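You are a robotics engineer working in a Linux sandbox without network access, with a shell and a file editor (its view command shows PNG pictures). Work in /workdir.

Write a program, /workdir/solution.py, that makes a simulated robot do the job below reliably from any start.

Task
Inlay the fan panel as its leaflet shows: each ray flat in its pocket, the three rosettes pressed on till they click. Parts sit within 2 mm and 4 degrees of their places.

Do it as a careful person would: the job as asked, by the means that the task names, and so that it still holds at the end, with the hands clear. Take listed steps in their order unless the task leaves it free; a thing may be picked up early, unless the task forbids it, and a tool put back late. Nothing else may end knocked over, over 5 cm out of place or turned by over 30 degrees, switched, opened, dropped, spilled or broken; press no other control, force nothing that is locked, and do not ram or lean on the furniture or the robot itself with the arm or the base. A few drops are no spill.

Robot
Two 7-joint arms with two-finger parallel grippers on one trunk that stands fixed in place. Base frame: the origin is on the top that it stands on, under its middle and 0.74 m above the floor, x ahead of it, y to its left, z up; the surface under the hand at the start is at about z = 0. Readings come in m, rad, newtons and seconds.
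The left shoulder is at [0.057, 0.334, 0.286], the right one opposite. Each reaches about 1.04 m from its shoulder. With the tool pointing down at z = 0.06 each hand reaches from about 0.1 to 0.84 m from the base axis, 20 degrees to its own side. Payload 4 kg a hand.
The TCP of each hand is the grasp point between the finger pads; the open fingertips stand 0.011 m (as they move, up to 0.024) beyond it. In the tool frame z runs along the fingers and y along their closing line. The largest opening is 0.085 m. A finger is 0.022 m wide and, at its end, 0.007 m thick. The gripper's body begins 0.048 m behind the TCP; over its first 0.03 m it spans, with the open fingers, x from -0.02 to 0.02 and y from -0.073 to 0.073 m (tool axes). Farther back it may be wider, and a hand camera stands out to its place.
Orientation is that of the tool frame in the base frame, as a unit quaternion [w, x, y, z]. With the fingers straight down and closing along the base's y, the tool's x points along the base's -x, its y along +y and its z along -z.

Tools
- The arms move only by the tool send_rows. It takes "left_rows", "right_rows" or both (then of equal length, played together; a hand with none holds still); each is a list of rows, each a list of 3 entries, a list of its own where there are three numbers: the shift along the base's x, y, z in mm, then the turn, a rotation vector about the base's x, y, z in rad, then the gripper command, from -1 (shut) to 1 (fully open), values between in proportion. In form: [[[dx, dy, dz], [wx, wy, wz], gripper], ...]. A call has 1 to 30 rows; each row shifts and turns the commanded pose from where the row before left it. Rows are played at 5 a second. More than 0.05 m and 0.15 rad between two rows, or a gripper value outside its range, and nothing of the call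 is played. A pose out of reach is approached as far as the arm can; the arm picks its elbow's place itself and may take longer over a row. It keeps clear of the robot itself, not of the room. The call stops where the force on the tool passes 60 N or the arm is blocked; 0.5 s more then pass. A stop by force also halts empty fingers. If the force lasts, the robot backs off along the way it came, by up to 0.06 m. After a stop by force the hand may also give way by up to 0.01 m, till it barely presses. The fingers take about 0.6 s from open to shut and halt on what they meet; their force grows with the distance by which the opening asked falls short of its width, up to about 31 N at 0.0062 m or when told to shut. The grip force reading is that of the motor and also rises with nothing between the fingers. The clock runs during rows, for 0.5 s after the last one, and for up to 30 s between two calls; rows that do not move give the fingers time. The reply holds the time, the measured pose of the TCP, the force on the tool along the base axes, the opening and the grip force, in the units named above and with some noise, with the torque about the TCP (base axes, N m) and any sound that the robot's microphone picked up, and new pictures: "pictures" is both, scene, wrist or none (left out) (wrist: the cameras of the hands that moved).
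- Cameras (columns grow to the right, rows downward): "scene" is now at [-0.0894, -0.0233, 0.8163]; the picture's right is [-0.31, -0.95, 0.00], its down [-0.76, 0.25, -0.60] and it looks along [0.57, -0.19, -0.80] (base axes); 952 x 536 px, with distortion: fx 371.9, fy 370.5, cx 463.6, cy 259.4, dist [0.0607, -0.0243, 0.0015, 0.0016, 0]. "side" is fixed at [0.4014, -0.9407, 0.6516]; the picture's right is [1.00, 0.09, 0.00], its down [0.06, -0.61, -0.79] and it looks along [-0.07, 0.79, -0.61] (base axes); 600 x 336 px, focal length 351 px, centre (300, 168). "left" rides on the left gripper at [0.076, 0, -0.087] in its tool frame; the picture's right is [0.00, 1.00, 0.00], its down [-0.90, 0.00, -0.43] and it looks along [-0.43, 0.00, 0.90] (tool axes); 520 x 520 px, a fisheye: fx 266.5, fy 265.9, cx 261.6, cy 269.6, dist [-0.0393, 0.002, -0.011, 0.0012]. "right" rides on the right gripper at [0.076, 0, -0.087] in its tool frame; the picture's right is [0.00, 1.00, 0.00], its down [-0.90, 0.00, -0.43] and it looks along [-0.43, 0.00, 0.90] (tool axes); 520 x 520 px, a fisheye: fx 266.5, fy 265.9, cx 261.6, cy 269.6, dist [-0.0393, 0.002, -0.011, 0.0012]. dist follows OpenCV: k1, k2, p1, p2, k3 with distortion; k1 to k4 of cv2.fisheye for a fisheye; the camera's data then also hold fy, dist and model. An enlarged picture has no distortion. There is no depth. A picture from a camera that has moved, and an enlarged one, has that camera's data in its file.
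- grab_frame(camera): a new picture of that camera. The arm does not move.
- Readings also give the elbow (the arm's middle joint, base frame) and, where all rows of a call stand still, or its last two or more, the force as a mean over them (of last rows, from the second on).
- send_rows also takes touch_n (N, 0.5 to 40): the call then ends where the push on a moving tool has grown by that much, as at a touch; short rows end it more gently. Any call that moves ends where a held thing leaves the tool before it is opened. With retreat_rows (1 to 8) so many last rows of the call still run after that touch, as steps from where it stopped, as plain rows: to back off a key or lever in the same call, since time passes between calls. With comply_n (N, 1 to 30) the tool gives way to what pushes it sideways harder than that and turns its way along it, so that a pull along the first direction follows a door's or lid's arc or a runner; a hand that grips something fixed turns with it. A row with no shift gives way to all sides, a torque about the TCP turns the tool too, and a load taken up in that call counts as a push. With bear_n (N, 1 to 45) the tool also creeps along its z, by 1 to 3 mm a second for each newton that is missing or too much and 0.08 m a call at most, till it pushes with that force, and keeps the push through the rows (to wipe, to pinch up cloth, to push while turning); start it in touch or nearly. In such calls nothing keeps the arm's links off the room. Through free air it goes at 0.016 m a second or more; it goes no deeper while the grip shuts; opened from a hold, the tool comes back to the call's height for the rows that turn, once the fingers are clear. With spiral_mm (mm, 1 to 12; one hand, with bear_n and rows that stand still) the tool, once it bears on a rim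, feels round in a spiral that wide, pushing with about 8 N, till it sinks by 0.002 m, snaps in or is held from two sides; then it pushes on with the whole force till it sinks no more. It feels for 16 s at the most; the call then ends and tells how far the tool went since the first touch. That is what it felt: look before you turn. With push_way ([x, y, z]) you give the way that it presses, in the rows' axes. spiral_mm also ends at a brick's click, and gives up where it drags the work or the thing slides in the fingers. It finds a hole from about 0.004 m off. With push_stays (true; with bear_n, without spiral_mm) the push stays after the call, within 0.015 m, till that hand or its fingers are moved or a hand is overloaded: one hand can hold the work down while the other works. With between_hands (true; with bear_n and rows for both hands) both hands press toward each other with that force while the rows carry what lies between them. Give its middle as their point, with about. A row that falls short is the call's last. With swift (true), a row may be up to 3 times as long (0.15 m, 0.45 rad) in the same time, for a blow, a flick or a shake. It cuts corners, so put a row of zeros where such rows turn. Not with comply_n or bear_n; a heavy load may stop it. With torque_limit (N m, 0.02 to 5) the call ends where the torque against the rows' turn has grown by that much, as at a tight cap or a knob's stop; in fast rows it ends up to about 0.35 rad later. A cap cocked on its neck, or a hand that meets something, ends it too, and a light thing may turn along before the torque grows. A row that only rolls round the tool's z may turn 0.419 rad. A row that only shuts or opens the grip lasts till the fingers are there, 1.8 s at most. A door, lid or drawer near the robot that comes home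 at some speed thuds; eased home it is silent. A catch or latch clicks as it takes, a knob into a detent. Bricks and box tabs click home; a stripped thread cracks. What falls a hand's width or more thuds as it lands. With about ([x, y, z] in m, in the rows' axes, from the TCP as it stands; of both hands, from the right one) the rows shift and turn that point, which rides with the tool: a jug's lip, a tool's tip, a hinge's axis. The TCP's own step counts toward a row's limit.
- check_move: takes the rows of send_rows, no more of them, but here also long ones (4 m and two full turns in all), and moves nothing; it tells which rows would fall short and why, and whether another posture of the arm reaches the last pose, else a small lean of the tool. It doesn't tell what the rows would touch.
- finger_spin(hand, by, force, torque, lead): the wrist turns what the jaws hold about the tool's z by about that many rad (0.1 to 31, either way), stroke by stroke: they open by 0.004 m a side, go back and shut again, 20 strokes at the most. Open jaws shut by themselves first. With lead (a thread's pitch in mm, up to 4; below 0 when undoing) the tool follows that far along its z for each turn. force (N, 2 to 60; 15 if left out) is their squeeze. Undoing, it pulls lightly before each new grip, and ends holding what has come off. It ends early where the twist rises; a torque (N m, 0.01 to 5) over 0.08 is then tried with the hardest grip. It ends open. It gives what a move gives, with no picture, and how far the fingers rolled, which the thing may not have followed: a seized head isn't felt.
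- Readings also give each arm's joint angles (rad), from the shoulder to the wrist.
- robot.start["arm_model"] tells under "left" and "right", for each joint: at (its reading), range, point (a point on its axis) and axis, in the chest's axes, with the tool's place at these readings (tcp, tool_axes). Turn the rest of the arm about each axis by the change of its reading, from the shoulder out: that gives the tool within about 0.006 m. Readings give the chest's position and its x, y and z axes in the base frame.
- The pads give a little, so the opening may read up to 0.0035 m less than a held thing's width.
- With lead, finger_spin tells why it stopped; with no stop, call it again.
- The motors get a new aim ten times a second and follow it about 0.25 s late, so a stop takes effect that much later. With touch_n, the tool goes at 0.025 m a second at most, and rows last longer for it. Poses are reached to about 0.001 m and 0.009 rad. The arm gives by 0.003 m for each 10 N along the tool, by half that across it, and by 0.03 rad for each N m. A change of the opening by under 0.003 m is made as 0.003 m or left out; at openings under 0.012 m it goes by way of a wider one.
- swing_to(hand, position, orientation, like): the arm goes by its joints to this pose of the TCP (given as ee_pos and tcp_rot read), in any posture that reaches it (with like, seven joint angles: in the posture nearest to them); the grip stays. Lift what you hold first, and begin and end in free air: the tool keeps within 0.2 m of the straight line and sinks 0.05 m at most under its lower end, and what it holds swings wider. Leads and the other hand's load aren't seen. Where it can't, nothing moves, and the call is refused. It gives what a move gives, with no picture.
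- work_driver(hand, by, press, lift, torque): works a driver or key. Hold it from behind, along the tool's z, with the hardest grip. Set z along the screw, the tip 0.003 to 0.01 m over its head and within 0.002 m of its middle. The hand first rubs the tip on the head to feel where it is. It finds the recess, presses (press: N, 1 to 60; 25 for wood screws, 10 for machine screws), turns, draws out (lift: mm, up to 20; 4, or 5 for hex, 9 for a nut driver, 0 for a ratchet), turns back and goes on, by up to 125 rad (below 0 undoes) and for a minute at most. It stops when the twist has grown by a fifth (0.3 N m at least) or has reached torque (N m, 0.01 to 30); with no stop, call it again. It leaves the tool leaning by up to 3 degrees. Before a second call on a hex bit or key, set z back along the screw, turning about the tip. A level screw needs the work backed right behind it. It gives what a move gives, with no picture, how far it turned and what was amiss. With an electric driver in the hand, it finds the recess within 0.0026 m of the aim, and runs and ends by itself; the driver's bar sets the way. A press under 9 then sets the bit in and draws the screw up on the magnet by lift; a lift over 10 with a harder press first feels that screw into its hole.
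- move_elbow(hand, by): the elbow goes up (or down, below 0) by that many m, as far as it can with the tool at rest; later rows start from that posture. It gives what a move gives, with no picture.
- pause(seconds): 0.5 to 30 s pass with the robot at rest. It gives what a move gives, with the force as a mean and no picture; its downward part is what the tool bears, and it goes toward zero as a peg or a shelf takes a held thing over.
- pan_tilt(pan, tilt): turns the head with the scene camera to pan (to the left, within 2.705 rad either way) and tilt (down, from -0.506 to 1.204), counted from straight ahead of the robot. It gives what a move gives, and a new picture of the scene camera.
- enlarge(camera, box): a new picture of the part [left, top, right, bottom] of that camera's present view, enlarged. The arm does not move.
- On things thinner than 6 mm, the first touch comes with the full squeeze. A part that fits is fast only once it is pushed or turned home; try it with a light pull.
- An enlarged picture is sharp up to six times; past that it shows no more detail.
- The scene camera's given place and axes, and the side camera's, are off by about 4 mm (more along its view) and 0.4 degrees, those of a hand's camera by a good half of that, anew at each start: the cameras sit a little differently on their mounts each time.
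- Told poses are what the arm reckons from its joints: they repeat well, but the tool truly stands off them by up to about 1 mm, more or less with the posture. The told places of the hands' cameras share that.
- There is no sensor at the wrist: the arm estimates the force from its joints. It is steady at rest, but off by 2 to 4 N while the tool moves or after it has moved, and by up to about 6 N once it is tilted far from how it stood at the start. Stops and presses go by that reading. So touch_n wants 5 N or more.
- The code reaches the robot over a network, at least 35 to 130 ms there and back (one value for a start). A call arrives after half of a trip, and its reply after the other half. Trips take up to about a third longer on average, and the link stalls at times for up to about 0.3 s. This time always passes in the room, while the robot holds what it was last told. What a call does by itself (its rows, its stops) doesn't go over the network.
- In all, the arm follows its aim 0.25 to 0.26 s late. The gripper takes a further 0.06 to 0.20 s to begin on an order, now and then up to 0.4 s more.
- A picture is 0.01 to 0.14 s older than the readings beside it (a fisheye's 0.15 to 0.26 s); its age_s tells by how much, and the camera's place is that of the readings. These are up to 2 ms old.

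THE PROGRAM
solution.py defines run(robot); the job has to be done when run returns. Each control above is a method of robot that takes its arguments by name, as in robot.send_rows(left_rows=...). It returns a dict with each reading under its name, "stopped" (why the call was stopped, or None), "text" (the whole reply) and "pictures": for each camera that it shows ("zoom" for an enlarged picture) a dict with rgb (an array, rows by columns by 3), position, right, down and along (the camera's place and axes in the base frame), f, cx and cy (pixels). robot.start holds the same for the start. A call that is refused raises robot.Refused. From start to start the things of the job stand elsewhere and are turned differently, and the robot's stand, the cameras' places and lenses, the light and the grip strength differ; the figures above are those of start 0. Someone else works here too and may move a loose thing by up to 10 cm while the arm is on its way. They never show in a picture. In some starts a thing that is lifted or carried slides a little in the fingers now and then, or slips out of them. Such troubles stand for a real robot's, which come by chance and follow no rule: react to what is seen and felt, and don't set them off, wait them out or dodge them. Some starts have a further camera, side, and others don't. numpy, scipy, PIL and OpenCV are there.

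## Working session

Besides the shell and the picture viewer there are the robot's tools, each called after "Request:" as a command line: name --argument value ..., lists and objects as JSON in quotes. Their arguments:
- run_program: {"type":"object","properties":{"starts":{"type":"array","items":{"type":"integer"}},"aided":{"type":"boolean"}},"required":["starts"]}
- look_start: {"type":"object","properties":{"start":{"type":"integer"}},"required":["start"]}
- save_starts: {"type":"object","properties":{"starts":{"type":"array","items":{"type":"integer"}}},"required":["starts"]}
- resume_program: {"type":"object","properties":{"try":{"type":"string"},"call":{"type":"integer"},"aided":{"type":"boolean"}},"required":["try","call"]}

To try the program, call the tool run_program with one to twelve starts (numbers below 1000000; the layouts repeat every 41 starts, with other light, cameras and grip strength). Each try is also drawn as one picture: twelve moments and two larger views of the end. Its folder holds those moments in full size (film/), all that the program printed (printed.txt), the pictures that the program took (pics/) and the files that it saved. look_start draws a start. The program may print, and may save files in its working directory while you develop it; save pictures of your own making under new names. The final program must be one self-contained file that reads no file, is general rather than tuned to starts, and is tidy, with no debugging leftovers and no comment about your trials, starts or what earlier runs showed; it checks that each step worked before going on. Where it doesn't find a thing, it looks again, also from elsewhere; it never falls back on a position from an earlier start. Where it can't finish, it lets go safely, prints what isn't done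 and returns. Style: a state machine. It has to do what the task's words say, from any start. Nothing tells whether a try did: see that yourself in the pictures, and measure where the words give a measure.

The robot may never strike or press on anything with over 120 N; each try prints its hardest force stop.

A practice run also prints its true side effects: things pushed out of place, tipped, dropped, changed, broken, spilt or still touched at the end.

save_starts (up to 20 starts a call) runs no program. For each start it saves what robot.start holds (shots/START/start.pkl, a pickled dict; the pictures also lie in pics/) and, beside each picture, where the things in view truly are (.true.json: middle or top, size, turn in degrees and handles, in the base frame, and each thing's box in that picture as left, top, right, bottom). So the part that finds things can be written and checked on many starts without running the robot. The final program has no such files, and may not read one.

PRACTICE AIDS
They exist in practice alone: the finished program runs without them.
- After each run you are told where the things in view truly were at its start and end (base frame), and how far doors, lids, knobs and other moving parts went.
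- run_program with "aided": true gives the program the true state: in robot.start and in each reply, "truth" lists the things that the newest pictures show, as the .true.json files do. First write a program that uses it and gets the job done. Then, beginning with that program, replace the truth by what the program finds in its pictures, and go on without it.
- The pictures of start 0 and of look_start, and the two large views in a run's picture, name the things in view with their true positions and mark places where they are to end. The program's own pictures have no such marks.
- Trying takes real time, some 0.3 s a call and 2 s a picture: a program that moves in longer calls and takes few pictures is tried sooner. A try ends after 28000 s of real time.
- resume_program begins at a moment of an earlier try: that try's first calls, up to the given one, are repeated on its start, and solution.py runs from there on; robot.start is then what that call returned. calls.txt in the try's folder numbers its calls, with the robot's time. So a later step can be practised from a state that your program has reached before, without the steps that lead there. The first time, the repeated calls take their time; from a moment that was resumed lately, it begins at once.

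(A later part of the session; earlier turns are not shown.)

```bash
cd /workdir && sed -n 700,775p runs/068_start167/dev.txt | cut -c1-260; cat dev/p_col.py
```

```text
[879 c647] approach left lime ray in pocket 6 cost 96 from [144. 314.   9.] lean 35
        truth-est [-4.1 -0.4 -0.7] yaw -106.0 tilt 14
    #348 ray sup 0.47 moved [0.1, 1.2, 4.4, 0.0, 0.0, 1.1] at [144.1 313.4   7.2] yaw -105.1 tilt 0.0 w 38.4
        truth-est [-2.2  0.6  0.3] yaw -106.0 tilt 14
    #349 ray sup 0.98 moved [1.6, 0.7, -2.4, 4.2, -0.3, 0.7] at [145.  312.3   6.5] yaw -105.6 tilt 14.0 w 38.4
        truth-est [-2.  -0.3 11.4] yaw -106.0 tilt 14
    #350 ray sup 0.86 moved [1.9, -3.7, 7.7, 27.0, -4.5, -3.7] at [145.  311.3  17.6] yaw -105.3 tilt 162.2 w 38.4
        truth-est [-4.9  0.8 10.9] yaw -106.0 tilt 14
    #351 ray sup 1.00 moved [1.6, 1.7, 8.6, -30.0, -3.0, 0.9] at [142.1 312.4  18.3] yaw -105.6 tilt 165.7 w 38.4
        truth-est [-2.2  0.6  0.3] yaw -106.0 tilt 14
    #352 ray sup 0.99 moved [-0.0, -0.1, -2.1, -0.8, 0.4, -0.1] at [145.  312.3   6.5] yaw -105.6 tilt 13.7 w 38.4
        truth-est [-3.7  0.6 -0.7] yaw -106.0 tilt 14
    #353 ray sup 0.70 moved [-0.2, 0.5, 7.7, 0.0, 0.0, 1.1] at [143.7 312.4   7.2] yaw -104.6 tilt 0.0 w 38.4
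        truth-est [-2.3  0.7 -0.3] yaw -106.0 tilt 14
    #354 ray sup 1.00 moved [0.1, -0.1, 0.6, -1.4, -0.6, 0.2] at [144.7 312.2   7.1] yaw -105.6 tilt 12.2 w 38.4
        truth-est [-1.9 -0.2 10.8] yaw -106.0 tilt 14
    #355 ray sup 0.88 moved [0.5, -0.6, 5.4, 26.5, -4.3, -2.9] at [144.9 311.3  18.2] yaw -105.4 tilt 161.8 w 38.4
        truth-est [-4.9  0.9 10.3] yaw -106.0 tilt 14
    #356 ray sup 1.00 moved [0.2, -0.3, 5.4, -28.5, -2.2, 1.3] at [141.8 312.5  18.8] yaw -105.7 tilt 164.4 w 38.4
        truth-est [-2.1  0.6 -0.4] yaw -106.0 tilt 14
    #357 ray sup 0.98 moved [0.0, -0.1, -1.9, -1.1, 0.2, 0.0] at [144.9 312.1   7.3] yaw -105.6 tilt 14.5 w 38.4
      tone lime [ 0.34 -0.13 -0.26]
[890 c653] rescue 
    send l {'touch_n': 8} -> None [141.9 300.4  38.6] F [ 0.5 -0.4  2.6] {}
A part has slipped out of the left hand.
    send l {} -> stopped in row 3 (left hand): the held thing left the tool; the commanded pose is now the measured one [142.6 299.7  62.2] F [-0.2  0.6  1.6] {}
      move False [ -3.1   2.3 -42.6] [ 0.1  0.1 -0.1] ('to', array([146., 297., 105.]), [-0.284, 0.817, -0.899, 2.468, 0.648, 0.838, 2.168])
[900 c658] look_around 
    send l {} -> None [178.  312.6 222.8] F [ 0.7 -0.1  1.2] {}
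      ["left hand out of reach, approached as far as the arm can: row 18 (row 18: the arm would meet the robot's body; short by 0.003 m and 0.087 rad)", "left joints allow a turn about the tool's z of: [0.0, 0.0]", 'stops so far: 1']
      move False [ 23.7  -2.5 -17.2] [ 3.2  3.3 45.7] ('to', array([154., 315., 240.]), [0.188, -0.316, 0.009, 2.4, 0.019, 1.134, 1.861])
    #358 parts [('lr', 124, 342, 0.94), ('ws', 207, 411, 0.94), ('ws', 280, 419, 0.9)]
[923 c663] choose 
[930 c682] approach left lime ray in pocket 6 cost 106 from [124. 342.   0.] lean 44
        truth-est [-2.  -0.1  1.3] yaw -84.0 tilt 0
    #359 ray sup 0.90 moved [0.1, 1.1, -0.9, 0.0, -0.0, 0.1] at [125.  342.1  -0.8] yaw -83.9 tilt 0.0 w 38.4
        truth-est [-1.8  0.2  0.4] yaw -84.0 tilt 0
    #360 ray sup 0.65 moved [0.4, -0.2, 0.9, -0.0, -0.1, -0.5] at [1.248e+02 3.417e+02 1.000e-01] yaw -84.3 tilt 0.1 w 38.4
        truth-est [-2.3 -0.2 -0.3] yaw -84.0 tilt 0
    #361 ray sup 0.72 moved [0.2, 0.2, 1.6, -0.9, -1.5, 0.2] at [125.2 341.9   0.8] yaw -83.7 tilt 1.7 w 38.4
        truth-est [0.4 0.4 9.1] yaw -84.0 tilt 0
    #362 ray sup 0.70 moved [-0.2, -4.9, 8.0, 14.5, 2.4, 0.3] at [128.2 342.7  12.9] yaw -82.7 tilt 150.4 w 38.4
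        truth-est [-3.2 -0.2  9.9] yaw -84.0 tilt 0
    #363 ray sup 0.77 moved [-0.9, 3.7, 8.7, -28.1, 3.8, -2.9] at [123.  342.8  13.1] yaw -83.3 tilt 163.5 w 38.4
        truth-est [-0.3 -0.8 -1.1] yaw -84.0 tilt 0
    #364 ray sup 0.71 moved [-0.0, -0.0, -1.6, -1.3, 0.3, -0.2] at [126.2 342.2   2. ] yaw -83.4 tilt 15.2 w 38.4
      tone lime [ 0.16 -0.09 -0.22]
[938 c687] rescue 
    send l {'touch_n': 8} -> None [132.7 332.8  31.5] F [ 1.6 -1.6  2.1] {}
    send l {} -> stopped in row 2 (left hand): the force on the tool passed its limit at 61 N (the readings are from after the  [152.4 327.3  41.2] F [ 1.1 -1.5  3.6] {}
      ["left hand out of reach, approached as far as the arm can: row 1 (row 1: the arm would meet the robot's body; short by 0.01 m and 0.0 rad)", "left joints allow a turn about the tool's z of: [1.745, -6.283]", 'stops so far: 2, the hardest at 61 N', 'stop
      move False [  4.8  -1.5 -59.8] [-1.5 -0.5  0.9] ('to', array([148., 329., 101.]), [-0.562, 0.92, -0.595, 2.316, 0.422, 0.857, 2.595])
[950 c692] look_around 
    send l {} -> None [189.6 347.8 239.5] F [1.4 0.6 1.1] {}
      ["left hand out of reach, approached as far as the arm can: row 19 (row 19: the arm would meet the robot's body; short by 0.025 m and 0.0 rad)", "left joints allow a turn about the tool's z of: [0.0, -0.524]", 'stops so far: 2, the hardest at 61 N']
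      move False [56.6 -0.4 -0.5] [0.3 0.1 0.2] ('to', array([133., 348., 240.]), [-0.738, -0.414, -0.346, 2.36, -0.143, 1.178, 2.934])
    #365 parts [('lr', 119, 357, 0.94), ('ws', 281, 419, 0.85), ('ws', 209, 411, 0.98)]
[955 c694] choose 
[960 c704] survey leaflet [483.88  19.78   0.  ]
Stopping (skipped): no part for the lime ray in pocket 6 is in sight and in reach
[960 c704] choose 
[960 c705] approach right large rosette cost 19 from [ 202. -438.    6.] lean 15
        truth-est [-0.8  0.1 -0.1] yaw -20.0 tilt 0
    #366 large rosette sup 0.99 moved [3.2, -1.5, 2.6, -0.1, 0.0, -0.0] at [ 205.7 -439.1    8.6] yaw 10.3 tilt 0.1 w 48.3
      tone cherry [-0.21  0.24  0.  ]
[965 c708] grasp 
    send r {'touch_n': 8} -> None [ 206.5 -443.9   43.2] F [2.1 0.7 0.2] {}
        truth-est [-1.2  0.   0.5] yaw -20.0 tilt 0
    #367 large rosette sup 1.00 moved [0.7, 0.0, 0.8, -0.0, -0.1, 0.0] at [ 206.2 -439.     9. ] yaw 10.2 tilt 0.0 w 30.0
DROP large rosette at 152 ('lands 133', [0.185, -0.286, 0.02], 126.0, 0)
[984 c720] lost 
[984 c720] look_around 
    #368 parts [('cl', 184, -286, 1.0)]
[986 c722] choose 
[994 c725] approach left large rosette cost 29 from [ 184. -286.    7.] lean 26
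        truth-est [ 0.3 -0.1 -0.4] yaw 126.0 tilt 0

def _probe(job):
    global MOST_ATTEMPTS
    MOST_ATTEMPTS=12; _WHY[0]=0
    rng=np.random.default_rng(int(abs(job.hands[0].pose[0,3])*10))
    carry=job.carry; done=set()
    def dropping():
        plan=job.plan; hand=plan.hand
        if plan.place.name in done: return carry()
        done.add(plan.place.name)
        hand.move(raised(hand.pose,70),step=15)
        for _ in range(40):
            d=rng.uniform(130,190); ang=rng.uniform(-1.1,1.1); out=np.array([np.cos(ang),np.sin(ang),0])
            spot=hand.shoulder*(1,1,0)+d*out
            if outside(PANEL_OUTLINE,job.panel,spot)<45 or hand.side*(spot[1]-job.panel[1,3])>400: continue
            if any(o is not plan.part and outside(o.shape.outline,o.pose,spot)<25 for o in job.loose): continue
            goal=frame(spot+(0,0,95),np.cross((0,0,1),out)*np.radians(rng.uniform(30,42)))@level(yaw=rng.uniform(-np.pi,np.pi))@DOWN
            if job.strain(hand,goal)>10 or put(goal,job.load(plan))[:,2].min()<40: continue
            goals=job.way(hand,hand.pose,hand.yaw,goal,120,job.load(plan))
            if _cf(hand,goals): break
        else: return carry()
        hand.move(*goals); want=d
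        hand.open_to(45); hand.open_to(0); hand.move(hand.pose@level(z=-40))
        r=job.robot.grab_frame(camera=hand.name)
        tr=sorted(((norm(1000*np.array(t['centre'][:2])-plan.held[:2,3]),t) for t in r['truth'] if plan.place.shape.name in t['name'] and (plan.place.shape is not RAY or plan.place.wood in t['name'])),key=lambda x:x[0])
        t=tr[0][1] if tr else None
        print('DROP',plan.place.name,'at %.0f'%want,t and ('lands %.0f'%norm(1000*np.array(t['centre'][:2])-hand.shoulder[:2]),t['centre'],t['yaw'],t['tilt']))
        return job.lost
    job.carry=dropping
    state=job.find_panel
    for _ in range(3000):
        try: state=state()
        except Stuck as e:
            print('Stopping (skipped):',e)
            if job.holding: job.set_down()
            place=job.plan.place if 'go home' in str(e) else job.wanted()[0]
            if 'go home' in str(e) and job.plan.part in job.loose: job.loose.remove(job.plan.part)
            job.places.remove(place); job.searches=0; state=job.choose
        if state is None: break
    job.let_go()
```

```bash
cd /workdir && cp main.py solution.py && python3 -c "import solution" && cmp main.py dev/main_v12a.py && python3 -m pyflakes solution.py 2>&1 | head; grep -n "open(\|truth\|pickle\|savez\|imwrite" solution.py | head; df -h /workdir | tail -1
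```

```text
python3.13: No module named pyflakes
/dev/vda        252G   21G   61G  26% /
```

Request:
run_program --starts '[248,249,250,251,252,253,254,255,256,257,258,259]'

```text
start 248: the program ran to its end; ended at 548 s after 363 calls; force stops 0; side effects: none; picture: runs/069_start248/film.png
truly, at the start (base frame, m): fan panel middle [0.318, -0.151, 0.021], turned -95.0 degrees; walnut ray middle [0.355, 0.14, 0.021], turned -90.0 degrees; lime ray middle [0.208, -0.43, 0.021], turned 12.0 degrees; cherry ray middle [0.235, 0.14, 0.021], turned -90.0 degrees; lime ray middle [0.415, 0.14, 0.021], turned 90.0 degrees; walnut ray middle [0.385, -0.433, 0.021], turned 90.0 degrees; lime ray middle [0.489, -0.461, 0.021], turned 116.0 degrees; cherry ray middle [0.315, -0.433, 0.021], turned -90.0 degrees; lime ray middle [0.295, 0.14, 0.021], turned 90.0 degrees; walnut ray middle [0.5, 0.185, 0.021], turned 96.0 degrees; large rosette middle [0.301, -0.614, 0.019], turned -145.0 degrees; small rosette middle [0.255, 0.26, 0.02], turned -90.0 degrees; small rosette middle [0.336, 0.245, 0.02], turned 163.0 degrees; fan panel leaflet middle [0.62, -0.15, 0.133], turned -90.0 degrees; ray board middle [0.355, 0.185, 0.005], turned -90.0 degrees; rosette board middle [0.355, -0.485, 0.005], turned -90.0 degrees
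truly, at the end (base frame, m): fan panel middle [0.319, -0.151, 0.021], turned -95.0 degrees; walnut ray middle [0.267, -0.245, 0.032], turned -85.0 degrees; lime ray middle [0.348, -0.188, 0.032], turned -25.0 degrees; cherry ray middle [0.339, -0.088, 0.032], turned 35.0 degrees; lime ray middle [0.314, -0.064, 0.032], turned 56.0 degrees; walnut ray middle [0.357, -0.154, 0.032], turned -4.0 degrees; lime ray middle [0.3, -0.236, 0.032], turned -65.0 degrees; cherry ray middle [0.329, -0.217, 0.032], turned -44.0 degrees; lime ray middle [0.354, -0.12, 0.032], turned 16.0 degrees; walnut ray middle [0.282, -0.05, 0.032], turned 76.0 degrees; large rosette middle [0.258, -0.146, 0.043], turned -156.0 degrees; small rosette middle [0.218, -0.302, 0.039], turned -140.0 degrees; small rosette middle [0.243, 0.013, 0.039], turned 175.0 degrees; rosette board middle [0.355, -0.485, 0.005], turned -90.0 degrees; orange t-shirt middle [0.291, 0.427, 0.043], its own corners (two of the hem, then the upper outer ends) [[0.3, 0.333, 0.004], [0.274, 0.437, 0.002], [0.419, 0.347, 0.011], [0.225, 0.362, 0.001]], the middle of its top edge [0.324, 0.537, 0.004], 12% lying open; duster middle [0.557, 0.392, 0.018], its own corners [[0.616, 0.449, 0.003], [0.659, 0.372, 0.007], [0.42, 0.34, 0.001], [0.587, 0.465, 0.009]], 31% lying open
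The fan panel is inlaid.

start 249: the program ran to its end; ended at 555 s after 337 calls; force stops 0; side effects: none; picture: runs/069_start249/film.png
truly, at the start (base frame, m): fan panel middle [0.259, 0.006, 0.021], turned -88.0 degrees; walnut ray middle [0.305, 0.29, 0.021], turned -90.0 degrees; lime ray middle [0.195, -0.283, 0.021], turned 90.0 degrees; cherry ray middle [0.185, 0.29, 0.021], turned -90.0 degrees; lime ray middle [0.381, 0.311, 0.021], turned 91.0 degrees; walnut ray middle [0.351, -0.423, 0.021], turned -139.0 degrees; lime ray middle [0.495, -0.311, 0.017], turned 178.0 degrees; cherry ray middle [0.265, -0.283, 0.021], turned -90.0 degrees; lime ray middle [0.245, 0.29, 0.021], turned 90.0 degrees; walnut ray middle [0.476, 0.35, 0.018], turned -119.0 degrees; large rosette middle [0.205, -0.438, 0.02], turned -20.0 degrees; small rosette middle [0.205, 0.41, 0.02], turned -90.0 degrees; small rosette middle [0.277, 0.418, 0.02], turned 35.0 degrees; ray board middle [0.305, 0.335, 0.005], turned -90.0 degrees; fan panel leaflet middle [0.582, 0.03, 0.133], turned -90.0 degrees; duster middle [0.507, 0.542, 0.018], its own corners [[0.566, 0.599, 0.003], [0.608, 0.522, 0.007], [0.37, 0.49, 0.001], [0.537, 0.615, 0.009]], 31% lying open
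truly, at the end (base frame, m): fan panel middle [0.259, 0.006, 0.021], turned -88.0 degrees; walnut ray middle [0.298, 0.007, 0.032], turned 1.0 degrees; lime ray middle [0.291, 0.041, 0.032], turned 22.0 degrees; cherry ray middle [0.276, -0.058, 0.032], turned -38.0 degrees; lime ray middle [0.293, -0.028, 0.032], turned -18.0 degrees; walnut ray middle [0.218, -0.093, 0.032], turned -78.0 degrees; lime ray middle [0.25, -0.081, 0.032], turned -58.0 degrees; cherry ray middle [0.273, 0.07, 0.032], turned 42.0 degrees; lime ray middle [0.245, 0.092, 0.032], turned 62.0 degrees; walnut ray middle [0.213, 0.103, 0.032], turned 82.0 degrees; large rosette middle [0.198, 0.004, 0.043], turned -89.0 degrees; small rosette middle [0.166, 0.161, 0.039], turned -178.0 degrees; small rosette middle [0.176, -0.155, 0.039], turned 47.0 degrees; duster middle [0.507, 0.542, 0.018], its own corners [[0.566, 0.599, 0.003], [0.608, 0.522, 0.007], [0.37, 0.49, 0.001], [0.537, 0.615, 0.009]], 31% lying open; orange t-shirt middle [0.241, 0.577, 0.043], its own corners (two of the hem, then the upper outer ends) [[0.25, 0.483, 0.004], [0.224, 0.587, 0.002], [0.369, 0.497, 0.011], [0.175, 0.512, 0.001]], the middle of its top edge [0.274, 0.687, 0.004], 12% lying open; ray board middle [0.305, 0.335, 0.005], turned -90.0 degrees
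The fan panel is inlaid.

start 250: the program ran to its end; ended at 528 s after 345 calls; force stops 0; side effects: none; picture: runs/069_start250/film.png
truly, at the start (base frame, m): fan panel middle [0.309, 0.06, 0.021], turned -88.0 degrees; walnut ray middle [0.305, 0.34, 0.021], turned -90.0 degrees; lime ray middle [0.195, -0.233, 0.021], turned 90.0 degrees; cherry ray middle [0.185, 0.34, 0.021], turned -90.0 degrees; lime ray middle [0.365, 0.34, 0.021], turned 90.0 degrees; walnut ray middle [0.335, -0.233, 0.021], turned 90.0 degrees; lime ray middle [0.447, -0.28, 0.021], turned -118.0 degrees; cherry ray middle [0.265, -0.233, 0.021], turned -90.0 degrees; lime ray middle [0.245, 0.34, 0.021], turned 90.0 degrees; walnut ray middle [0.425, 0.34, 0.021], turned -90.0 degrees; large rosette middle [0.319, -0.402, 0.02], turned -93.0 degrees; small rosette middle [0.182, 0.447, 0.02], turned -162.0 degrees; small rosette middle [0.295, 0.46, 0.02], turned -90.0 degrees; fan panel leaflet middle [0.57, 0.05, 0.133], turned -90.0 degrees; duster middle [0.507, 0.592, 0.018], its own corners [[0.566, 0.649, 0.003], [0.609, 0.572, 0.007], [0.37, 0.54, 0.001], [0.538, 0.665, 0.009]], 31% lying open; ray board middle [0.305, 0.385, 0.005], turned -90.0 degrees
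truly, at the end (base frame, m): fan panel middle [0.309, 0.06, 0.021], turned -88.0 degrees; walnut ray middle [0.262, 0.157, 0.032], turned 82.0 degrees; lime ray middle [0.295, 0.146, 0.032], turned 62.0 degrees; cherry ray middle [0.327, -0.004, 0.032], turned -38.0 degrees; lime ray middle [0.343, 0.027, 0.032], turned -18.0 degrees; walnut ray middle [0.269, -0.04, 0.032], turned -78.0 degrees; lime ray middle [0.301, -0.027, 0.032], turned -58.0 degrees; cherry ray middle [0.322, 0.125, 0.032], turned 42.0 degrees; lime ray middle [0.34, 0.095, 0.032], turned 22.0 degrees; walnut ray middle [0.348, 0.061, 0.032], turned 2.0 degrees; large rosette middle [0.248, 0.057, 0.043], turned -88.0 degrees; small rosette middle [0.215, 0.214, 0.039], turned 137.0 degrees; small rosette middle [0.227, -0.101, 0.039], turned -88.0 degrees; duster middle [0.507, 0.592, 0.018], its own corners [[0.566, 0.649, 0.003], [0.609, 0.572, 0.007], [0.37, 0.54, 0.001], [0.538, 0.665, 0.009]], 31% lying open; orange t-shirt middle [0.241, 0.627, 0.043], its own corners (two of the hem, then the upper outer ends) [[0.25, 0.533, 0.004], [0.224, 0.637, 0.002], [0.369, 0.547, 0.011], [0.175, 0.562, 0.001]], the middle of its top edge [0.274, 0.737, 0.004], 12% lying open; ray board middle [0.305, 0.385, 0.005], turned -90.0 degrees
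The fan panel is inlaid.

start 251: the program ran to its end; ended at 554 s after 350 calls; force stops 0; side effects: none; picture: runs/069_start251/film.png
truly, at the start (base frame, m): fan panel middle [0.301, -0.003, 0.021], turned 170.0 degrees; walnut ray middle [0.355, 0.29, 0.021], turned -90.0 degrees; lime ray middle [0.245, -0.283, 0.021], turned 90.0 degrees; cherry ray middle [0.235, 0.29, 0.021], turned -90.0 degrees; lime ray middle [0.415, 0.29, 0.021], turned 90.0 degrees; walnut ray middle [0.385, -0.283, 0.021], turned 90.0 degrees; lime ray middle [0.479, -0.351, 0.021], turned -104.0 degrees; cherry ray middle [0.315, -0.283, 0.021], turned -90.0 degrees; lime ray middle [0.295, 0.29, 0.021], turned 90.0 degrees; walnut ray middle [0.475, 0.29, 0.021], turned -90.0 degrees; large rosette middle [0.348, -0.418, 0.02], turned -19.0 degrees; small rosette middle [0.392, 0.411, 0.02], turned -173.0 degrees; small rosette middle [0.318, 0.39, 0.02], turned -93.0 degrees; fan panel leaflet middle [0.623, -0.043, 0.133], turned -90.0 degrees; duster middle [0.557, 0.542, 0.018], its own corners [[0.616, 0.599, 0.003], [0.658, 0.522, 0.007], [0.42, 0.49, 0.001], [0.587, 0.615, 0.009]], 31% lying open; orange t-shirt middle [0.291, 0.577, 0.043], its own corners (two of the hem, then the upper outer ends) [[0.3, 0.483, 0.004], [0.274, 0.587, 0.002], [0.419, 0.497, 0.011], [0.225, 0.512, 0.001]], the middle of its top edge [0.324, 0.687, 0.004], 12% lying open
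truly, at the end (base frame, m): fan panel middle [0.302, -0.004, 0.021], turned 170.0 degrees; walnut ray middle [0.213, 0.056, 0.032], turned -180.0 degrees; lime ray middle [0.263, -0.03, 0.032], turned -120.0 degrees; cherry ray middle [0.236, -0.008, 0.032], turned -140.0 degrees; lime ray middle [0.219, 0.022, 0.032], turned -160.0 degrees; walnut ray middle [0.406, 0.023, 0.032], turned -20.0 degrees; lime ray middle [0.33, -0.042, 0.032], turned -80.0 degrees; cherry ray middle [0.362, -0.03, 0.032], turned -60.0 degrees; lime ray middle [0.389, -0.008, 0.032], turned -40.0 degrees; walnut ray middle [0.296, -0.042, 0.032], turned -100.0 degrees; large rosette middle [0.312, 0.056, 0.043], turned -10.0 degrees; small rosette middle [0.161, 0.11, 0.039], turned 170.0 degrees; small rosette middle [0.473, 0.056, 0.039], turned -100.0 degrees; orange t-shirt middle [0.291, 0.577, 0.043], its own corners (two of the hem, then the upper outer ends) [[0.3, 0.483, 0.004], [0.274, 0.587, 0.002], [0.419, 0.497, 0.011], [0.225, 0.512, 0.001]], the middle of its top edge [0.324, 0.687, 0.004], 12% lying open; duster middle [0.557, 0.542, 0.018], its own corners [[0.616, 0.599, 0.003], [0.658, 0.522, 0.007], [0.42, 0.49, 0.001], [0.587, 0.615, 0.009]], 31% lying open; rosette board middle [0.355, -0.335, 0.005], turned -90.0 degrees
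The fan panel is inlaid.

start 252: the program ran to its end; ended at 544 s after 346 calls; force stops 0; side effects: none; picture: runs/069_start252/film.png
truly, at the start (base frame, m): fan panel middle [0.263, -0.04, 0.021], turned -175.0 degrees; walnut ray middle [0.355, 0.24, 0.021], turned -90.0 degrees; lime ray middle [0.245, -0.333, 0.021], turned 90.0 degrees; cherry ray middle [0.235, 0.24, 0.021], turned -90.0 degrees; lime ray middle [0.415, 0.24, 0.021], turned 90.0 degrees; walnut ray middle [0.385, -0.333, 0.021], turned 90.0 degrees; lime ray middle [0.536, -0.321, 0.018], turned -5.0 degrees; cherry ray middle [0.315, -0.333, 0.021], turned -90.0 degrees; lime ray middle [0.295, 0.24, 0.021], turned 90.0 degrees; walnut ray middle [0.511, 0.266, 0.021], turned 58.0 degrees; large rosette middle [0.248, -0.487, 0.02], turned -135.0 degrees; small rosette middle [0.255, 0.36, 0.02], turned -90.0 degrees; small rosette middle [0.35, 0.34, 0.02], turned 96.0 degrees; ray board middle [0.355, 0.285, 0.005], turned -90.0 degrees; fan panel leaflet middle [0.626, -0.057, 0.133], turned -90.0 degrees; duster middle [0.557, 0.492, 0.018], its own corners [[0.616, 0.549, 0.003], [0.659, 0.472, 0.007], [0.42, 0.44, 0.001], [0.587, 0.565, 0.009]], 31% lying open
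truly, at the end (base frame, m): fan panel middle [0.263, -0.04, 0.021], turned -175.0 degrees; walnut ray middle [0.161, -0.004, 0.032], turned -166.0 degrees; lime ray middle [0.348, -0.022, 0.032], turned -25.0 degrees; cherry ray middle [0.328, -0.05, 0.032], turned -45.0 degrees; lime ray middle [0.175, -0.036, 0.032], turned -145.0 degrees; walnut ray middle [0.266, -0.078, 0.032], turned -85.0 degrees; lime ray middle [0.299, -0.07, 0.032], turned -65.0 degrees; cherry ray middle [0.2, -0.06, 0.032], turned -125.0 degrees; lime ray middle [0.231, -0.075, 0.032], turned -105.0 degrees; walnut ray middle [0.357, 0.012, 0.032], turned -6.0 degrees; large rosette middle [0.258, 0.021, 0.043], turned -146.0 degrees; small rosette middle [0.098, 0.035, 0.039], turned -85.0 degrees; small rosette middle [0.413, 0.061, 0.039], turned 95.0 degrees; orange t-shirt middle [0.291, 0.527, 0.043], its own corners (two of the hem, then the upper outer ends) [[0.3, 0.433, 0.004], [0.274, 0.537, 0.002], [0.419, 0.447, 0.011], [0.225, 0.462, 0.001]], the middle of its top edge [0.324, 0.637, 0.004], 12% lying open; duster middle [0.557, 0.492, 0.018], its own corners [[0.616, 0.549, 0.003], [0.659, 0.472, 0.007], [0.42, 0.44, 0.001], [0.587, 0.565, 0.009]], 31% lying open; rosette board middle [0.355, -0.385, 0.005], turned -90.0 degrees
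The fan panel is inlaid.

start 253: the program ran to its end; ended at 516 s after 366 calls; force stops 0; side effects: none; picture: runs/069_start253/film.png
truly, at the start (base frame, m): fan panel middle [0.322, -0.146, 0.021], turned -90.0 degrees; walnut ray middle [0.355, 0.14, 0.021], turned -90.0 degrees; lime ray middle [0.218, -0.413, 0.021], turned -84.0 degrees; cherry ray middle [0.235, 0.14, 0.021], turned -90.0 degrees; lime ray middle [0.415, 0.14, 0.021], turned 90.0 degrees; walnut ray middle [0.42, -0.521, 0.021], turned 2.0 degrees; lime ray middle [0.571, -0.482, 0.012], turned -155.0 degrees; cherry ray middle [0.315, -0.433, 0.021], turned -90.0 degrees; lime ray middle [0.295, 0.14, 0.021], turned 90.0 degrees; walnut ray middle [0.518, 0.171, 0.021], turned 139.0 degrees; large rosette middle [0.254, -0.598, 0.02], turned -85.0 degrees; small rosette middle [0.255, 0.26, 0.02], turned -90.0 degrees; small rosette middle [0.378, 0.259, 0.02], turned 145.0 degrees; fan panel leaflet middle [0.62, -0.15, 0.133], turned -90.0 degrees; ray board middle [0.355, 0.185, 0.005], turned -90.0 degrees; duster middle [0.557, 0.392, 0.018], its own corners [[0.616, 0.449, 0.003], [0.659, 0.372, 0.007], [0.42, 0.34, 0.001], [0.588, 0.465, 0.009]], 31% lying open
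truly, at the end (base frame, m): fan panel middle [0.322, -0.146, 0.021], turned -90.0 degrees; walnut ray middle [0.36, -0.146, 0.032], turned 0.0 degrees; lime ray middle [0.354, -0.18, 0.032], turned -20.0 degrees; cherry ray middle [0.337, -0.082, 0.032], turned 40.0 degrees; lime ray middle [0.354, -0.111, 0.032], turned 20.0 degrees; walnut ray middle [0.279, -0.245, 0.032], turned -80.0 degrees; lime ray middle [0.311, -0.233, 0.032], turned -60.0 degrees; cherry ray middle [0.338, -0.21, 0.032], turned -40.0 degrees; lime ray middle [0.31, -0.06, 0.032], turned 60.0 degrees; walnut ray middle [0.278, -0.048, 0.032], turned 80.0 degrees; large rosette middle [0.261, -0.146, 0.043], turned -60.0 degrees; small rosette middle [0.235, -0.304, 0.039], turned -44.0 degrees; small rosette middle [0.233, 0.012, 0.039], turned 135.0 degrees; rosette board middle [0.355, -0.485, 0.005], turned -90.0 degrees; orange t-shirt middle [0.291, 0.427, 0.043], its own corners (two of the hem, then the upper outer ends) [[0.3, 0.333, 0.004], [0.274, 0.437, 0.002], [0.419, 0.347, 0.011], [0.225, 0.362, 0.001]], the middle of its top edge [0.324, 0.537, 0.004], 12% lying open; duster middle [0.557, 0.392, 0.018], its own corners [[0.616, 0.449, 0.003], [0.659, 0.372, 0.007], [0.42, 0.34, 0.001], [0.588, 0.465, 0.009]], 31% lying open
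A part has slipped out of the right hand.
A part has slipped out of the right hand.
The fan panel is inlaid.

start 254: the program ran to its end; ended at 563 s after 345 calls; force stops 0; side effects: none; picture: runs/069_start254/film.png
truly, at the start (base frame, m): fan panel middle [0.275, 0.005, 0.021], turned -87.0 degrees; walnut ray middle [0.305, 0.29, 0.021], turned -90.0 degrees; lime ray middle [0.195, -0.283, 0.021], turned 90.0 degrees; cherry ray middle [0.185, 0.29, 0.021], turned -90.0 degrees; lime ray middle [0.365, 0.29, 0.021], turned 90.0 degrees; walnut ray middle [0.361, -0.419, 0.021], turned 158.0 degrees; lime ray middle [0.44, -0.304, 0.021], turned 174.0 degrees; cherry ray middle [0.265, -0.283, 0.021], turned -90.0 degrees; lime ray middle [0.245, 0.29, 0.021], turned 90.0 degrees; walnut ray middle [0.469, 0.322, 0.017], turned -98.0 degrees; large rosette middle [0.2, -0.464, 0.019], turned 61.0 degrees; small rosette middle [0.189, 0.414, 0.02], turned 44.0 degrees; small rosette middle [0.278, 0.416, 0.02], turned -180.0 degrees; fan panel leaflet middle [0.581, -0.005, 0.133], turned -90.0 degrees; duster middle [0.507, 0.542, 0.018], its own corners [[0.566, 0.599, 0.003], [0.608, 0.522, 0.007], [0.37, 0.49, 0.001], [0.537, 0.615, 0.009]], 31% lying open; orange t-shirt middle [0.241, 0.577, 0.043], its own corners (two of the hem, then the upper outer ends) [[0.25, 0.483, 0.004], [0.224, 0.587, 0.002], [0.369, 0.497, 0.011], [0.175, 0.512, 0.001]], the middle of its top edge [0.274, 0.687, 0.004], 12% lying open
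truly, at the end (base frame, m): fan panel middle [0.275, 0.005, 0.021], turned -87.0 degrees; walnut ray middle [0.313, 0.007, 0.032], turned 2.0 degrees; lime ray middle [0.306, 0.041, 0.032], turned 23.0 degrees; cherry ray middle [0.293, -0.058, 0.032], turned -37.0 degrees; lime ray middle [0.309, -0.027, 0.032], turned -17.0 degrees; walnut ray middle [0.236, -0.095, 0.032], turned -78.0 degrees; lime ray middle [0.268, -0.081, 0.032], turned -57.0 degrees; cherry ray middle [0.287, 0.07, 0.032], turned 43.0 degrees; lime ray middle [0.26, 0.091, 0.032], turned 63.0 degrees; walnut ray middle [0.227, 0.101, 0.032], turned 82.0 degrees; large rosette middle [0.214, 0.003, 0.043], turned 33.0 degrees; small rosette middle [0.18, 0.159, 0.039], turned 2.0 degrees; small rosette middle [0.194, -0.156, 0.039], turned -177.0 degrees; duster middle [0.507, 0.542, 0.018], its own corners [[0.566, 0.599, 0.003], [0.608, 0.522, 0.007], [0.37, 0.49, 0.001], [0.537, 0.615, 0.009]], 31% lying open; orange t-shirt middle [0.241, 0.577, 0.043], its own corners (two of the hem, then the upper outer ends) [[0.25, 0.483, 0.004], [0.224, 0.587, 0.002], [0.369, 0.497, 0.011], [0.175, 0.512, 0.001]], the middle of its top edge [0.274, 0.687, 0.004], 12% lying open; rosette board middle [0.305, -0.335, 0.005], turned -90.0 degrees
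The fan panel is inlaid.

start 255: the program ran to its end; ended at 502 s after 345 calls; force stops 0; side effects: none; picture: runs/069_start255/film.png
truly, at the start (base frame, m): fan panel middle [0.279, -0.045, 0.021], turned 95.0 degrees; walnut ray middle [0.355, 0.24, 0.021], turned -90.0 degrees; lime ray middle [0.245, -0.333, 0.021], turned 90.0 degrees; cherry ray middle [0.235, 0.24, 0.021], turned -90.0 degrees; lime ray middle [0.415, 0.24, 0.021], turned 90.0 degrees; walnut ray middle [0.39, -0.506, 0.02], turned -133.0 degrees; lime ray middle [0.529, -0.354, 0.018], turned -148.0 degrees; cherry ray middle [0.315, -0.333, 0.021], turned -90.0 degrees; lime ray middle [0.295, 0.24, 0.021], turned 90.0 degrees; walnut ray middle [0.475, 0.24, 0.021], turned -90.0 degrees; large rosette middle [0.229, -0.501, 0.02], turned -133.0 degrees; small rosette middle [0.327, 0.351, 0.02], turned 94.0 degrees; small rosette middle [0.412, 0.368, 0.02], turned 5.0 degrees; fan panel leaflet middle [0.628, -0.061, 0.133], turned -91.0 degrees; ray board middle [0.355, 0.285, 0.005], turned -90.0 degrees; duster middle [0.557, 0.492, 0.018], its own corners [[0.616, 0.549, 0.003], [0.659, 0.472, 0.007], [0.42, 0.44, 0.001], [0.588, 0.565, 0.009]], 31% lying open
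truly, at the end (base frame, m): fan panel middle [0.279, -0.045, 0.021], turned 95.0 degrees; walnut ray middle [0.314, 0.057, 0.032], turned 105.0 degrees; lime ray middle [0.25, -0.082, 0.032], turned -155.0 degrees; cherry ray middle [0.259, 0.018, 0.032], turned 145.0 degrees; lime ray middle [0.244, -0.014, 0.032], turned 165.0 degrees; walnut ray middle [0.241, -0.049, 0.032], turned -175.0 degrees; lime ray middle [0.298, -0.13, 0.032], turned -115.0 degrees; cherry ray middle [0.27, -0.11, 0.032], turned -135.0 degrees; lime ray middle [0.283, 0.042, 0.032], turned 125.0 degrees; walnut ray middle [0.332, -0.139, 0.032], turned -95.0 degrees; large rosette middle [0.34, -0.04, 0.043], turned -55.0 degrees; small rosette middle [0.381, -0.195, 0.039], turned 51.0 degrees; small rosette middle [0.353, 0.12, 0.039], turned 6.0 degrees; orange t-shirt middle [0.291, 0.527, 0.043], its own corners (two of the hem, then the upper outer ends) [[0.3, 0.433, 0.004], [0.274, 0.537, 0.002], [0.419, 0.447, 0.011], [0.225, 0.462, 0.001]], the middle of its top edge [0.324, 0.637, 0.004], 12% lying open; duster middle [0.557, 0.492, 0.018], its own corners [[0.616, 0.549, 0.003], [0.659, 0.472, 0.007], [0.42, 0.44, 0.001], [0.588, 0.565, 0.009]], 31% lying open; rosette board middle [0.355, -0.385, 0.005], turned -90.0 degrees
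The fan panel is inlaid.

start 256: the program ran to its end; ended at 531 s after 339 calls; force stops 0; side effects: none; picture: runs/069_start256/film.png
truly, at the start (base frame, m): fan panel middle [0.218, -0.052, 0.021], turned 83.0 degrees; walnut ray middle [0.355, 0.24, 0.021], turned -90.0 degrees; lime ray middle [0.245, -0.333, 0.021], turned 90.0 degrees; cherry ray middle [0.235, 0.24, 0.021], turned -90.0 degrees; lime ray middle [0.415, 0.24, 0.021], turned 90.0 degrees; walnut ray middle [0.385, -0.333, 0.021], turned 90.0 degrees; lime ray middle [0.522, -0.413, 0.019], turned 147.0 degrees; cherry ray middle [0.315, -0.333, 0.021], turned -90.0 degrees; lime ray middle [0.295, 0.24, 0.021], turned 90.0 degrees; walnut ray middle [0.499, 0.309, 0.021], turned 114.0 degrees; large rosette middle [0.287, -0.499, 0.02], turned 117.0 degrees; small rosette middle [0.255, 0.36, 0.02], turned -90.0 degrees; small rosette middle [0.377, 0.353, 0.02], turned 63.0 degrees; ray board middle [0.355, 0.285, 0.005], turned -90.0 degrees; duster middle [0.557, 0.492, 0.018], its own corners [[0.616, 0.549, 0.003], [0.659, 0.472, 0.007], [0.42, 0.44, 0.001], [0.587, 0.565, 0.009]], 31% lying open; orange t-shirt middle [0.291, 0.527, 0.043], its own corners (two of the hem, then the upper outer ends) [[0.3, 0.433, 0.004], [0.274, 0.537, 0.002], [0.419, 0.447, 0.011], [0.225, 0.462, 0.001]], the middle of its top edge [0.324, 0.637, 0.004], 12% lying open
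truly, at the end (base frame, m): fan panel middle [0.218, -0.052, 0.021], turned 83.0 degrees; walnut ray middle [0.18, -0.047, 0.032], turned 173.0 degrees; lime ray middle [0.218, -0.14, 0.032], turned -127.0 degrees; cherry ray middle [0.211, 0.013, 0.032], turned 132.0 degrees; lime ray middle [0.181, -0.082, 0.032], turned -167.0 degrees; walnut ray middle [0.249, -0.155, 0.032], turned -107.0 degrees; lime ray middle [0.19, -0.014, 0.032], turned 152.0 degrees; cherry ray middle [0.194, -0.114, 0.032], turned -147.0 degrees; lime ray middle [0.24, 0.032, 0.032], turned 113.0 degrees; walnut ray middle [0.274, 0.039, 0.032], turned 93.0 degrees; large rosette middle [0.279, -0.06, 0.043], turned 171.0 degrees; small rosette middle [0.285, -0.22, 0.039], turned -98.0 degrees; small rosette middle [0.326, 0.093, 0.039], turned 37.0 degrees; orange t-shirt middle [0.291, 0.527, 0.043], its own corners (two of the hem, then the upper outer ends) [[0.3, 0.433, 0.004], [0.274, 0.537, 0.002], [0.419, 0.447, 0.011], [0.225, 0.462, 0.001]], the middle of its top edge [0.324, 0.637, 0.004], 12% lying open; duster middle [0.557, 0.492, 0.018], its own corners [[0.616, 0.549, 0.003], [0.659, 0.472, 0.007], [0.42, 0.44, 0.001], [0.587, 0.565, 0.009]], 31% lying open; rosette board middle [0.355, -0.385, 0.005], turned -90.0 degrees
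The fan panel is inlaid.

start 257: the program ran to its end; ended at 558 s after 374 calls; force stops 0; side effects: none; picture: runs/069_start257/film.png
truly, at the start (base frame, m): fan panel middle [0.285, 0.004, 0.021], turned 1.0 degrees; walnut ray middle [0.355, 0.24, 0.021], turned -90.0 degrees; lime ray middle [0.239, -0.319, 0.021], turned 87.0 degrees; cherry ray middle [0.235, 0.24, 0.021], turned -90.0 degrees; lime ray middle [0.415, 0.24, 0.021], turned 90.0 degrees; walnut ray middle [0.409, -0.301, 0.021], turned 137.0 degrees; lime ray middle [0.577, -0.366, 0.012], turned 67.0 degrees; cherry ray middle [0.34, -0.459, 0.021], turned 92.0 degrees; lime ray middle [0.295, 0.24, 0.021], turned 90.0 degrees; walnut ray middle [0.532, 0.301, 0.018], turned 166.0 degrees; large rosette middle [0.226, -0.485, 0.02], turned -122.0 degrees; small rosette middle [0.289, 0.348, 0.02], turned 175.0 degrees; small rosette middle [0.345, 0.36, 0.02], turned -90.0 degrees; fan panel leaflet middle [0.626, -0.013, 0.133], turned -92.0 degrees; duster middle [0.557, 0.492, 0.018], its own corners [[0.616, 0.549, 0.003], [0.659, 0.472, 0.007], [0.42, 0.44, 0.001], [0.587, 0.565, 0.009]], 31% lying open; ray board middle [0.355, 0.285, 0.005], turned -90.0 degrees
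truly, at the end (base frame, m): fan panel middle [0.285, 0.004, 0.021], turned 1.0 degrees; walnut ray middle [0.188, -0.04, 0.032], turned 170.0 degrees; lime ray middle [0.372, -0.006, 0.032], turned 30.0 degrees; cherry ray middle [0.349, 0.02, 0.032], turned 51.0 degrees; lime ray middle [0.251, 0.036, 0.032], turned 111.0 degrees; walnut ray middle [0.285, 0.043, 0.032], turned 90.0 degrees; lime ray middle [0.199, -0.007, 0.032], turned 151.0 degrees; cherry ray middle [0.221, 0.019, 0.032], turned 131.0 degrees; lime ray middle [0.319, 0.038, 0.032], turned 70.0 degrees; walnut ray middle [0.383, -0.039, 0.032], turned 10.0 degrees; large rosette middle [0.286, -0.057, 0.043], turned -120.0 degrees; small rosette middle [0.444, -0.082, 0.039], turned 136.0 degrees; small rosette middle [0.128, -0.085, 0.039], turned -90.0 degrees; orange t-shirt middle [0.291, 0.527, 0.043], its own corners (two of the hem, then the upper outer ends) [[0.3, 0.433, 0.004], [0.274, 0.537, 0.002], [0.419, 0.447, 0.011], [0.225, 0.462, 0.001]], the middle of its top edge [0.324, 0.637, 0.004], 12% lying open; duster middle [0.557, 0.492, 0.018], its own corners [[0.616, 0.549, 0.003], [0.659, 0.472, 0.007], [0.42, 0.44, 0.001], [0.587, 0.565, 0.009]], 31% lying open; rosette board middle [0.346, -0.377, 0.005], turned -93.0 degrees
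A part has slipped out of the left hand.
The fan panel is inlaid.

start 258: the program ran to its end; ended at 516 s after 352 calls; force stops 0; side effects: none; picture: runs/069_start258/film.png
truly, at the start (base frame, m): fan panel middle [0.316, -0.037, 0.021], turned -91.0 degrees; walnut ray middle [0.355, 0.24, 0.021], turned -90.0 degrees; lime ray middle [0.245, -0.333, 0.021], turned 90.0 degrees; cherry ray middle [0.227, 0.245, 0.021], turned 80.0 degrees; lime ray middle [0.415, 0.24, 0.021], turned 90.0 degrees; walnut ray middle [0.385, -0.333, 0.021], turned 90.0 degrees; lime ray middle [0.496, -0.354, 0.021], turned -2.0 degrees; cherry ray middle [0.315, -0.333, 0.021], turned -90.0 degrees; lime ray middle [0.295, 0.24, 0.021], turned 90.0 degrees; walnut ray middle [0.475, 0.24, 0.021], turned -90.0 degrees; large rosette middle [0.335, -0.462, 0.02], turned -3.0 degrees; small rosette middle [0.237, 0.358, 0.02], turned 52.0 degrees; small rosette middle [0.355, 0.348, 0.02], turned -59.0 degrees; duster middle [0.557, 0.492, 0.018], its own corners [[0.616, 0.549, 0.003], [0.659, 0.472, 0.007], [0.42, 0.44, 0.001], [0.588, 0.565, 0.009]], 31% lying open; ray board middle [0.355, 0.285, 0.005], turned -90.0 degrees; fan panel leaflet middle [0.62, -0.05, 0.133], turned -90.0 degrees
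truly, at the end (base frame, m): fan panel middle [0.316, -0.037, 0.021], turned -91.0 degrees; walnut ray middle [0.354, -0.038, 0.032], turned -1.0 degrees; lime ray middle [0.347, -0.072, 0.032], turned -21.0 degrees; cherry ray middle [0.332, 0.027, 0.032], turned 39.0 degrees; lime ray middle [0.349, -0.004, 0.032], turned 18.0 degrees; walnut ray middle [0.27, -0.134, 0.032], turned -82.0 degrees; lime ray middle [0.303, -0.123, 0.032], turned -61.0 degrees; cherry ray middle [0.329, -0.101, 0.032], turned -41.0 degrees; lime ray middle [0.307, 0.05, 0.032], turned 59.0 degrees; walnut ray middle [0.274, 0.062, 0.032], turned 79.0 degrees; large rosette middle [0.255, -0.036, 0.043], turned -1.0 degrees; small rosette middle [0.224, -0.193, 0.039], turned 88.0 degrees; small rosette middle [0.231, 0.123, 0.039], turned -46.0 degrees; orange t-shirt middle [0.291, 0.527, 0.043], its own corners (two of the hem, then the upper outer ends) [[0.3, 0.433, 0.004], [0.274, 0.537, 0.002], [0.419, 0.447, 0.011], [0.225, 0.462, 0.001]], the middle of its top edge [0.324, 0.637, 0.004], 12% lying open; duster middle [0.557, 0.492, 0.018], its own corners [[0.616, 0.549, 0.003], [0.659, 0.472, 0.007], [0.42, 0.44, 0.001], [0.588, 0.565, 0.009]], 31% lying open; rosette board middle [0.355, -0.385, 0.005], turned -90.0 degrees
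The fan panel is inlaid.

start 259: the program ran to its end; ended at 524 s after 339 calls; force stops 0; side effects: none; picture: runs/069_start259/film.png
truly, at the start (base frame, m): fan panel middle [0.323, -0.097, 0.021], turned -85.0 degrees; walnut ray middle [0.355, 0.19, 0.021], turned -90.0 degrees; lime ray middle [0.245, -0.383, 0.021], turned 90.0 degrees; cherry ray middle [0.235, 0.19, 0.021], turned -90.0 degrees; lime ray middle [0.415, 0.19, 0.021], turned 90.0 degrees; walnut ray middle [0.421, -0.362, 0.021], turned 144.0 degrees; lime ray middle [0.406, -0.525, 0.021], turned -175.0 degrees; cherry ray middle [0.315, -0.383, 0.021], turned -90.0 degrees; lime ray middle [0.295, 0.19, 0.021], turned 90.0 degrees; walnut ray middle [0.475, 0.19, 0.021], turned -90.0 degrees; large rosette middle [0.27, -0.54, 0.02], turned -173.0 degrees; small rosette middle [0.3, 0.31, 0.02], turned 179.0 degrees; small rosette middle [0.409, 0.301, 0.02], turned 141.0 degrees; fan panel leaflet middle [0.625, -0.097, 0.133], turned -89.0 degrees; ray board middle [0.355, 0.235, 0.005], turned -90.0 degrees; duster middle [0.557, 0.442, 0.018], its own corners [[0.616, 0.499, 0.003], [0.659, 0.422, 0.007], [0.42, 0.39, 0.001], [0.587, 0.515, 0.009]], 31% lying open
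truly, at the end (base frame, m): fan panel middle [0.323, -0.097, 0.021], turned -85.0 degrees; walnut ray middle [0.361, -0.094, 0.032], turned 6.0 degrees; lime ray middle [0.359, -0.128, 0.032], turned -14.0 degrees; cherry ray middle [0.332, -0.032, 0.032], turned 45.0 degrees; lime ray middle [0.304, -0.012, 0.032], turned 65.0 degrees; walnut ray middle [0.27, -0.003, 0.032], turned 85.0 degrees; lime ray middle [0.319, -0.184, 0.032], turned -55.0 degrees; cherry ray middle [0.344, -0.16, 0.032], turned -35.0 degrees; lime ray middle [0.352, -0.061, 0.032], turned 25.0 degrees; walnut ray middle [0.289, -0.199, 0.032], turned -75.0 degrees; large rosette middle [0.262, -0.103, 0.043], turned -174.0 degrees; small rosette middle [0.25, -0.263, 0.039], turned -175.0 degrees; small rosette middle [0.22, 0.052, 0.039], turned 140.0 degrees; orange t-shirt middle [0.291, 0.477, 0.043], its own corners (two of the hem, then the upper outer ends) [[0.3, 0.383, 0.004], [0.274, 0.487, 0.002], [0.419, 0.397, 0.011], [0.225, 0.412, 0.001]], the middle of its top edge [0.324, 0.587, 0.004], 12% lying open; rosette board middle [0.355, -0.435, 0.005], turned -90.0 degrees; duster middle [0.557, 0.442, 0.018], its own corners [[0.616, 0.499, 0.003], [0.659, 0.422, 0.007], [0.42, 0.39, 0.001], [0.587, 0.515, 0.009]], 31% lying open
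The fan panel is inlaid.
```

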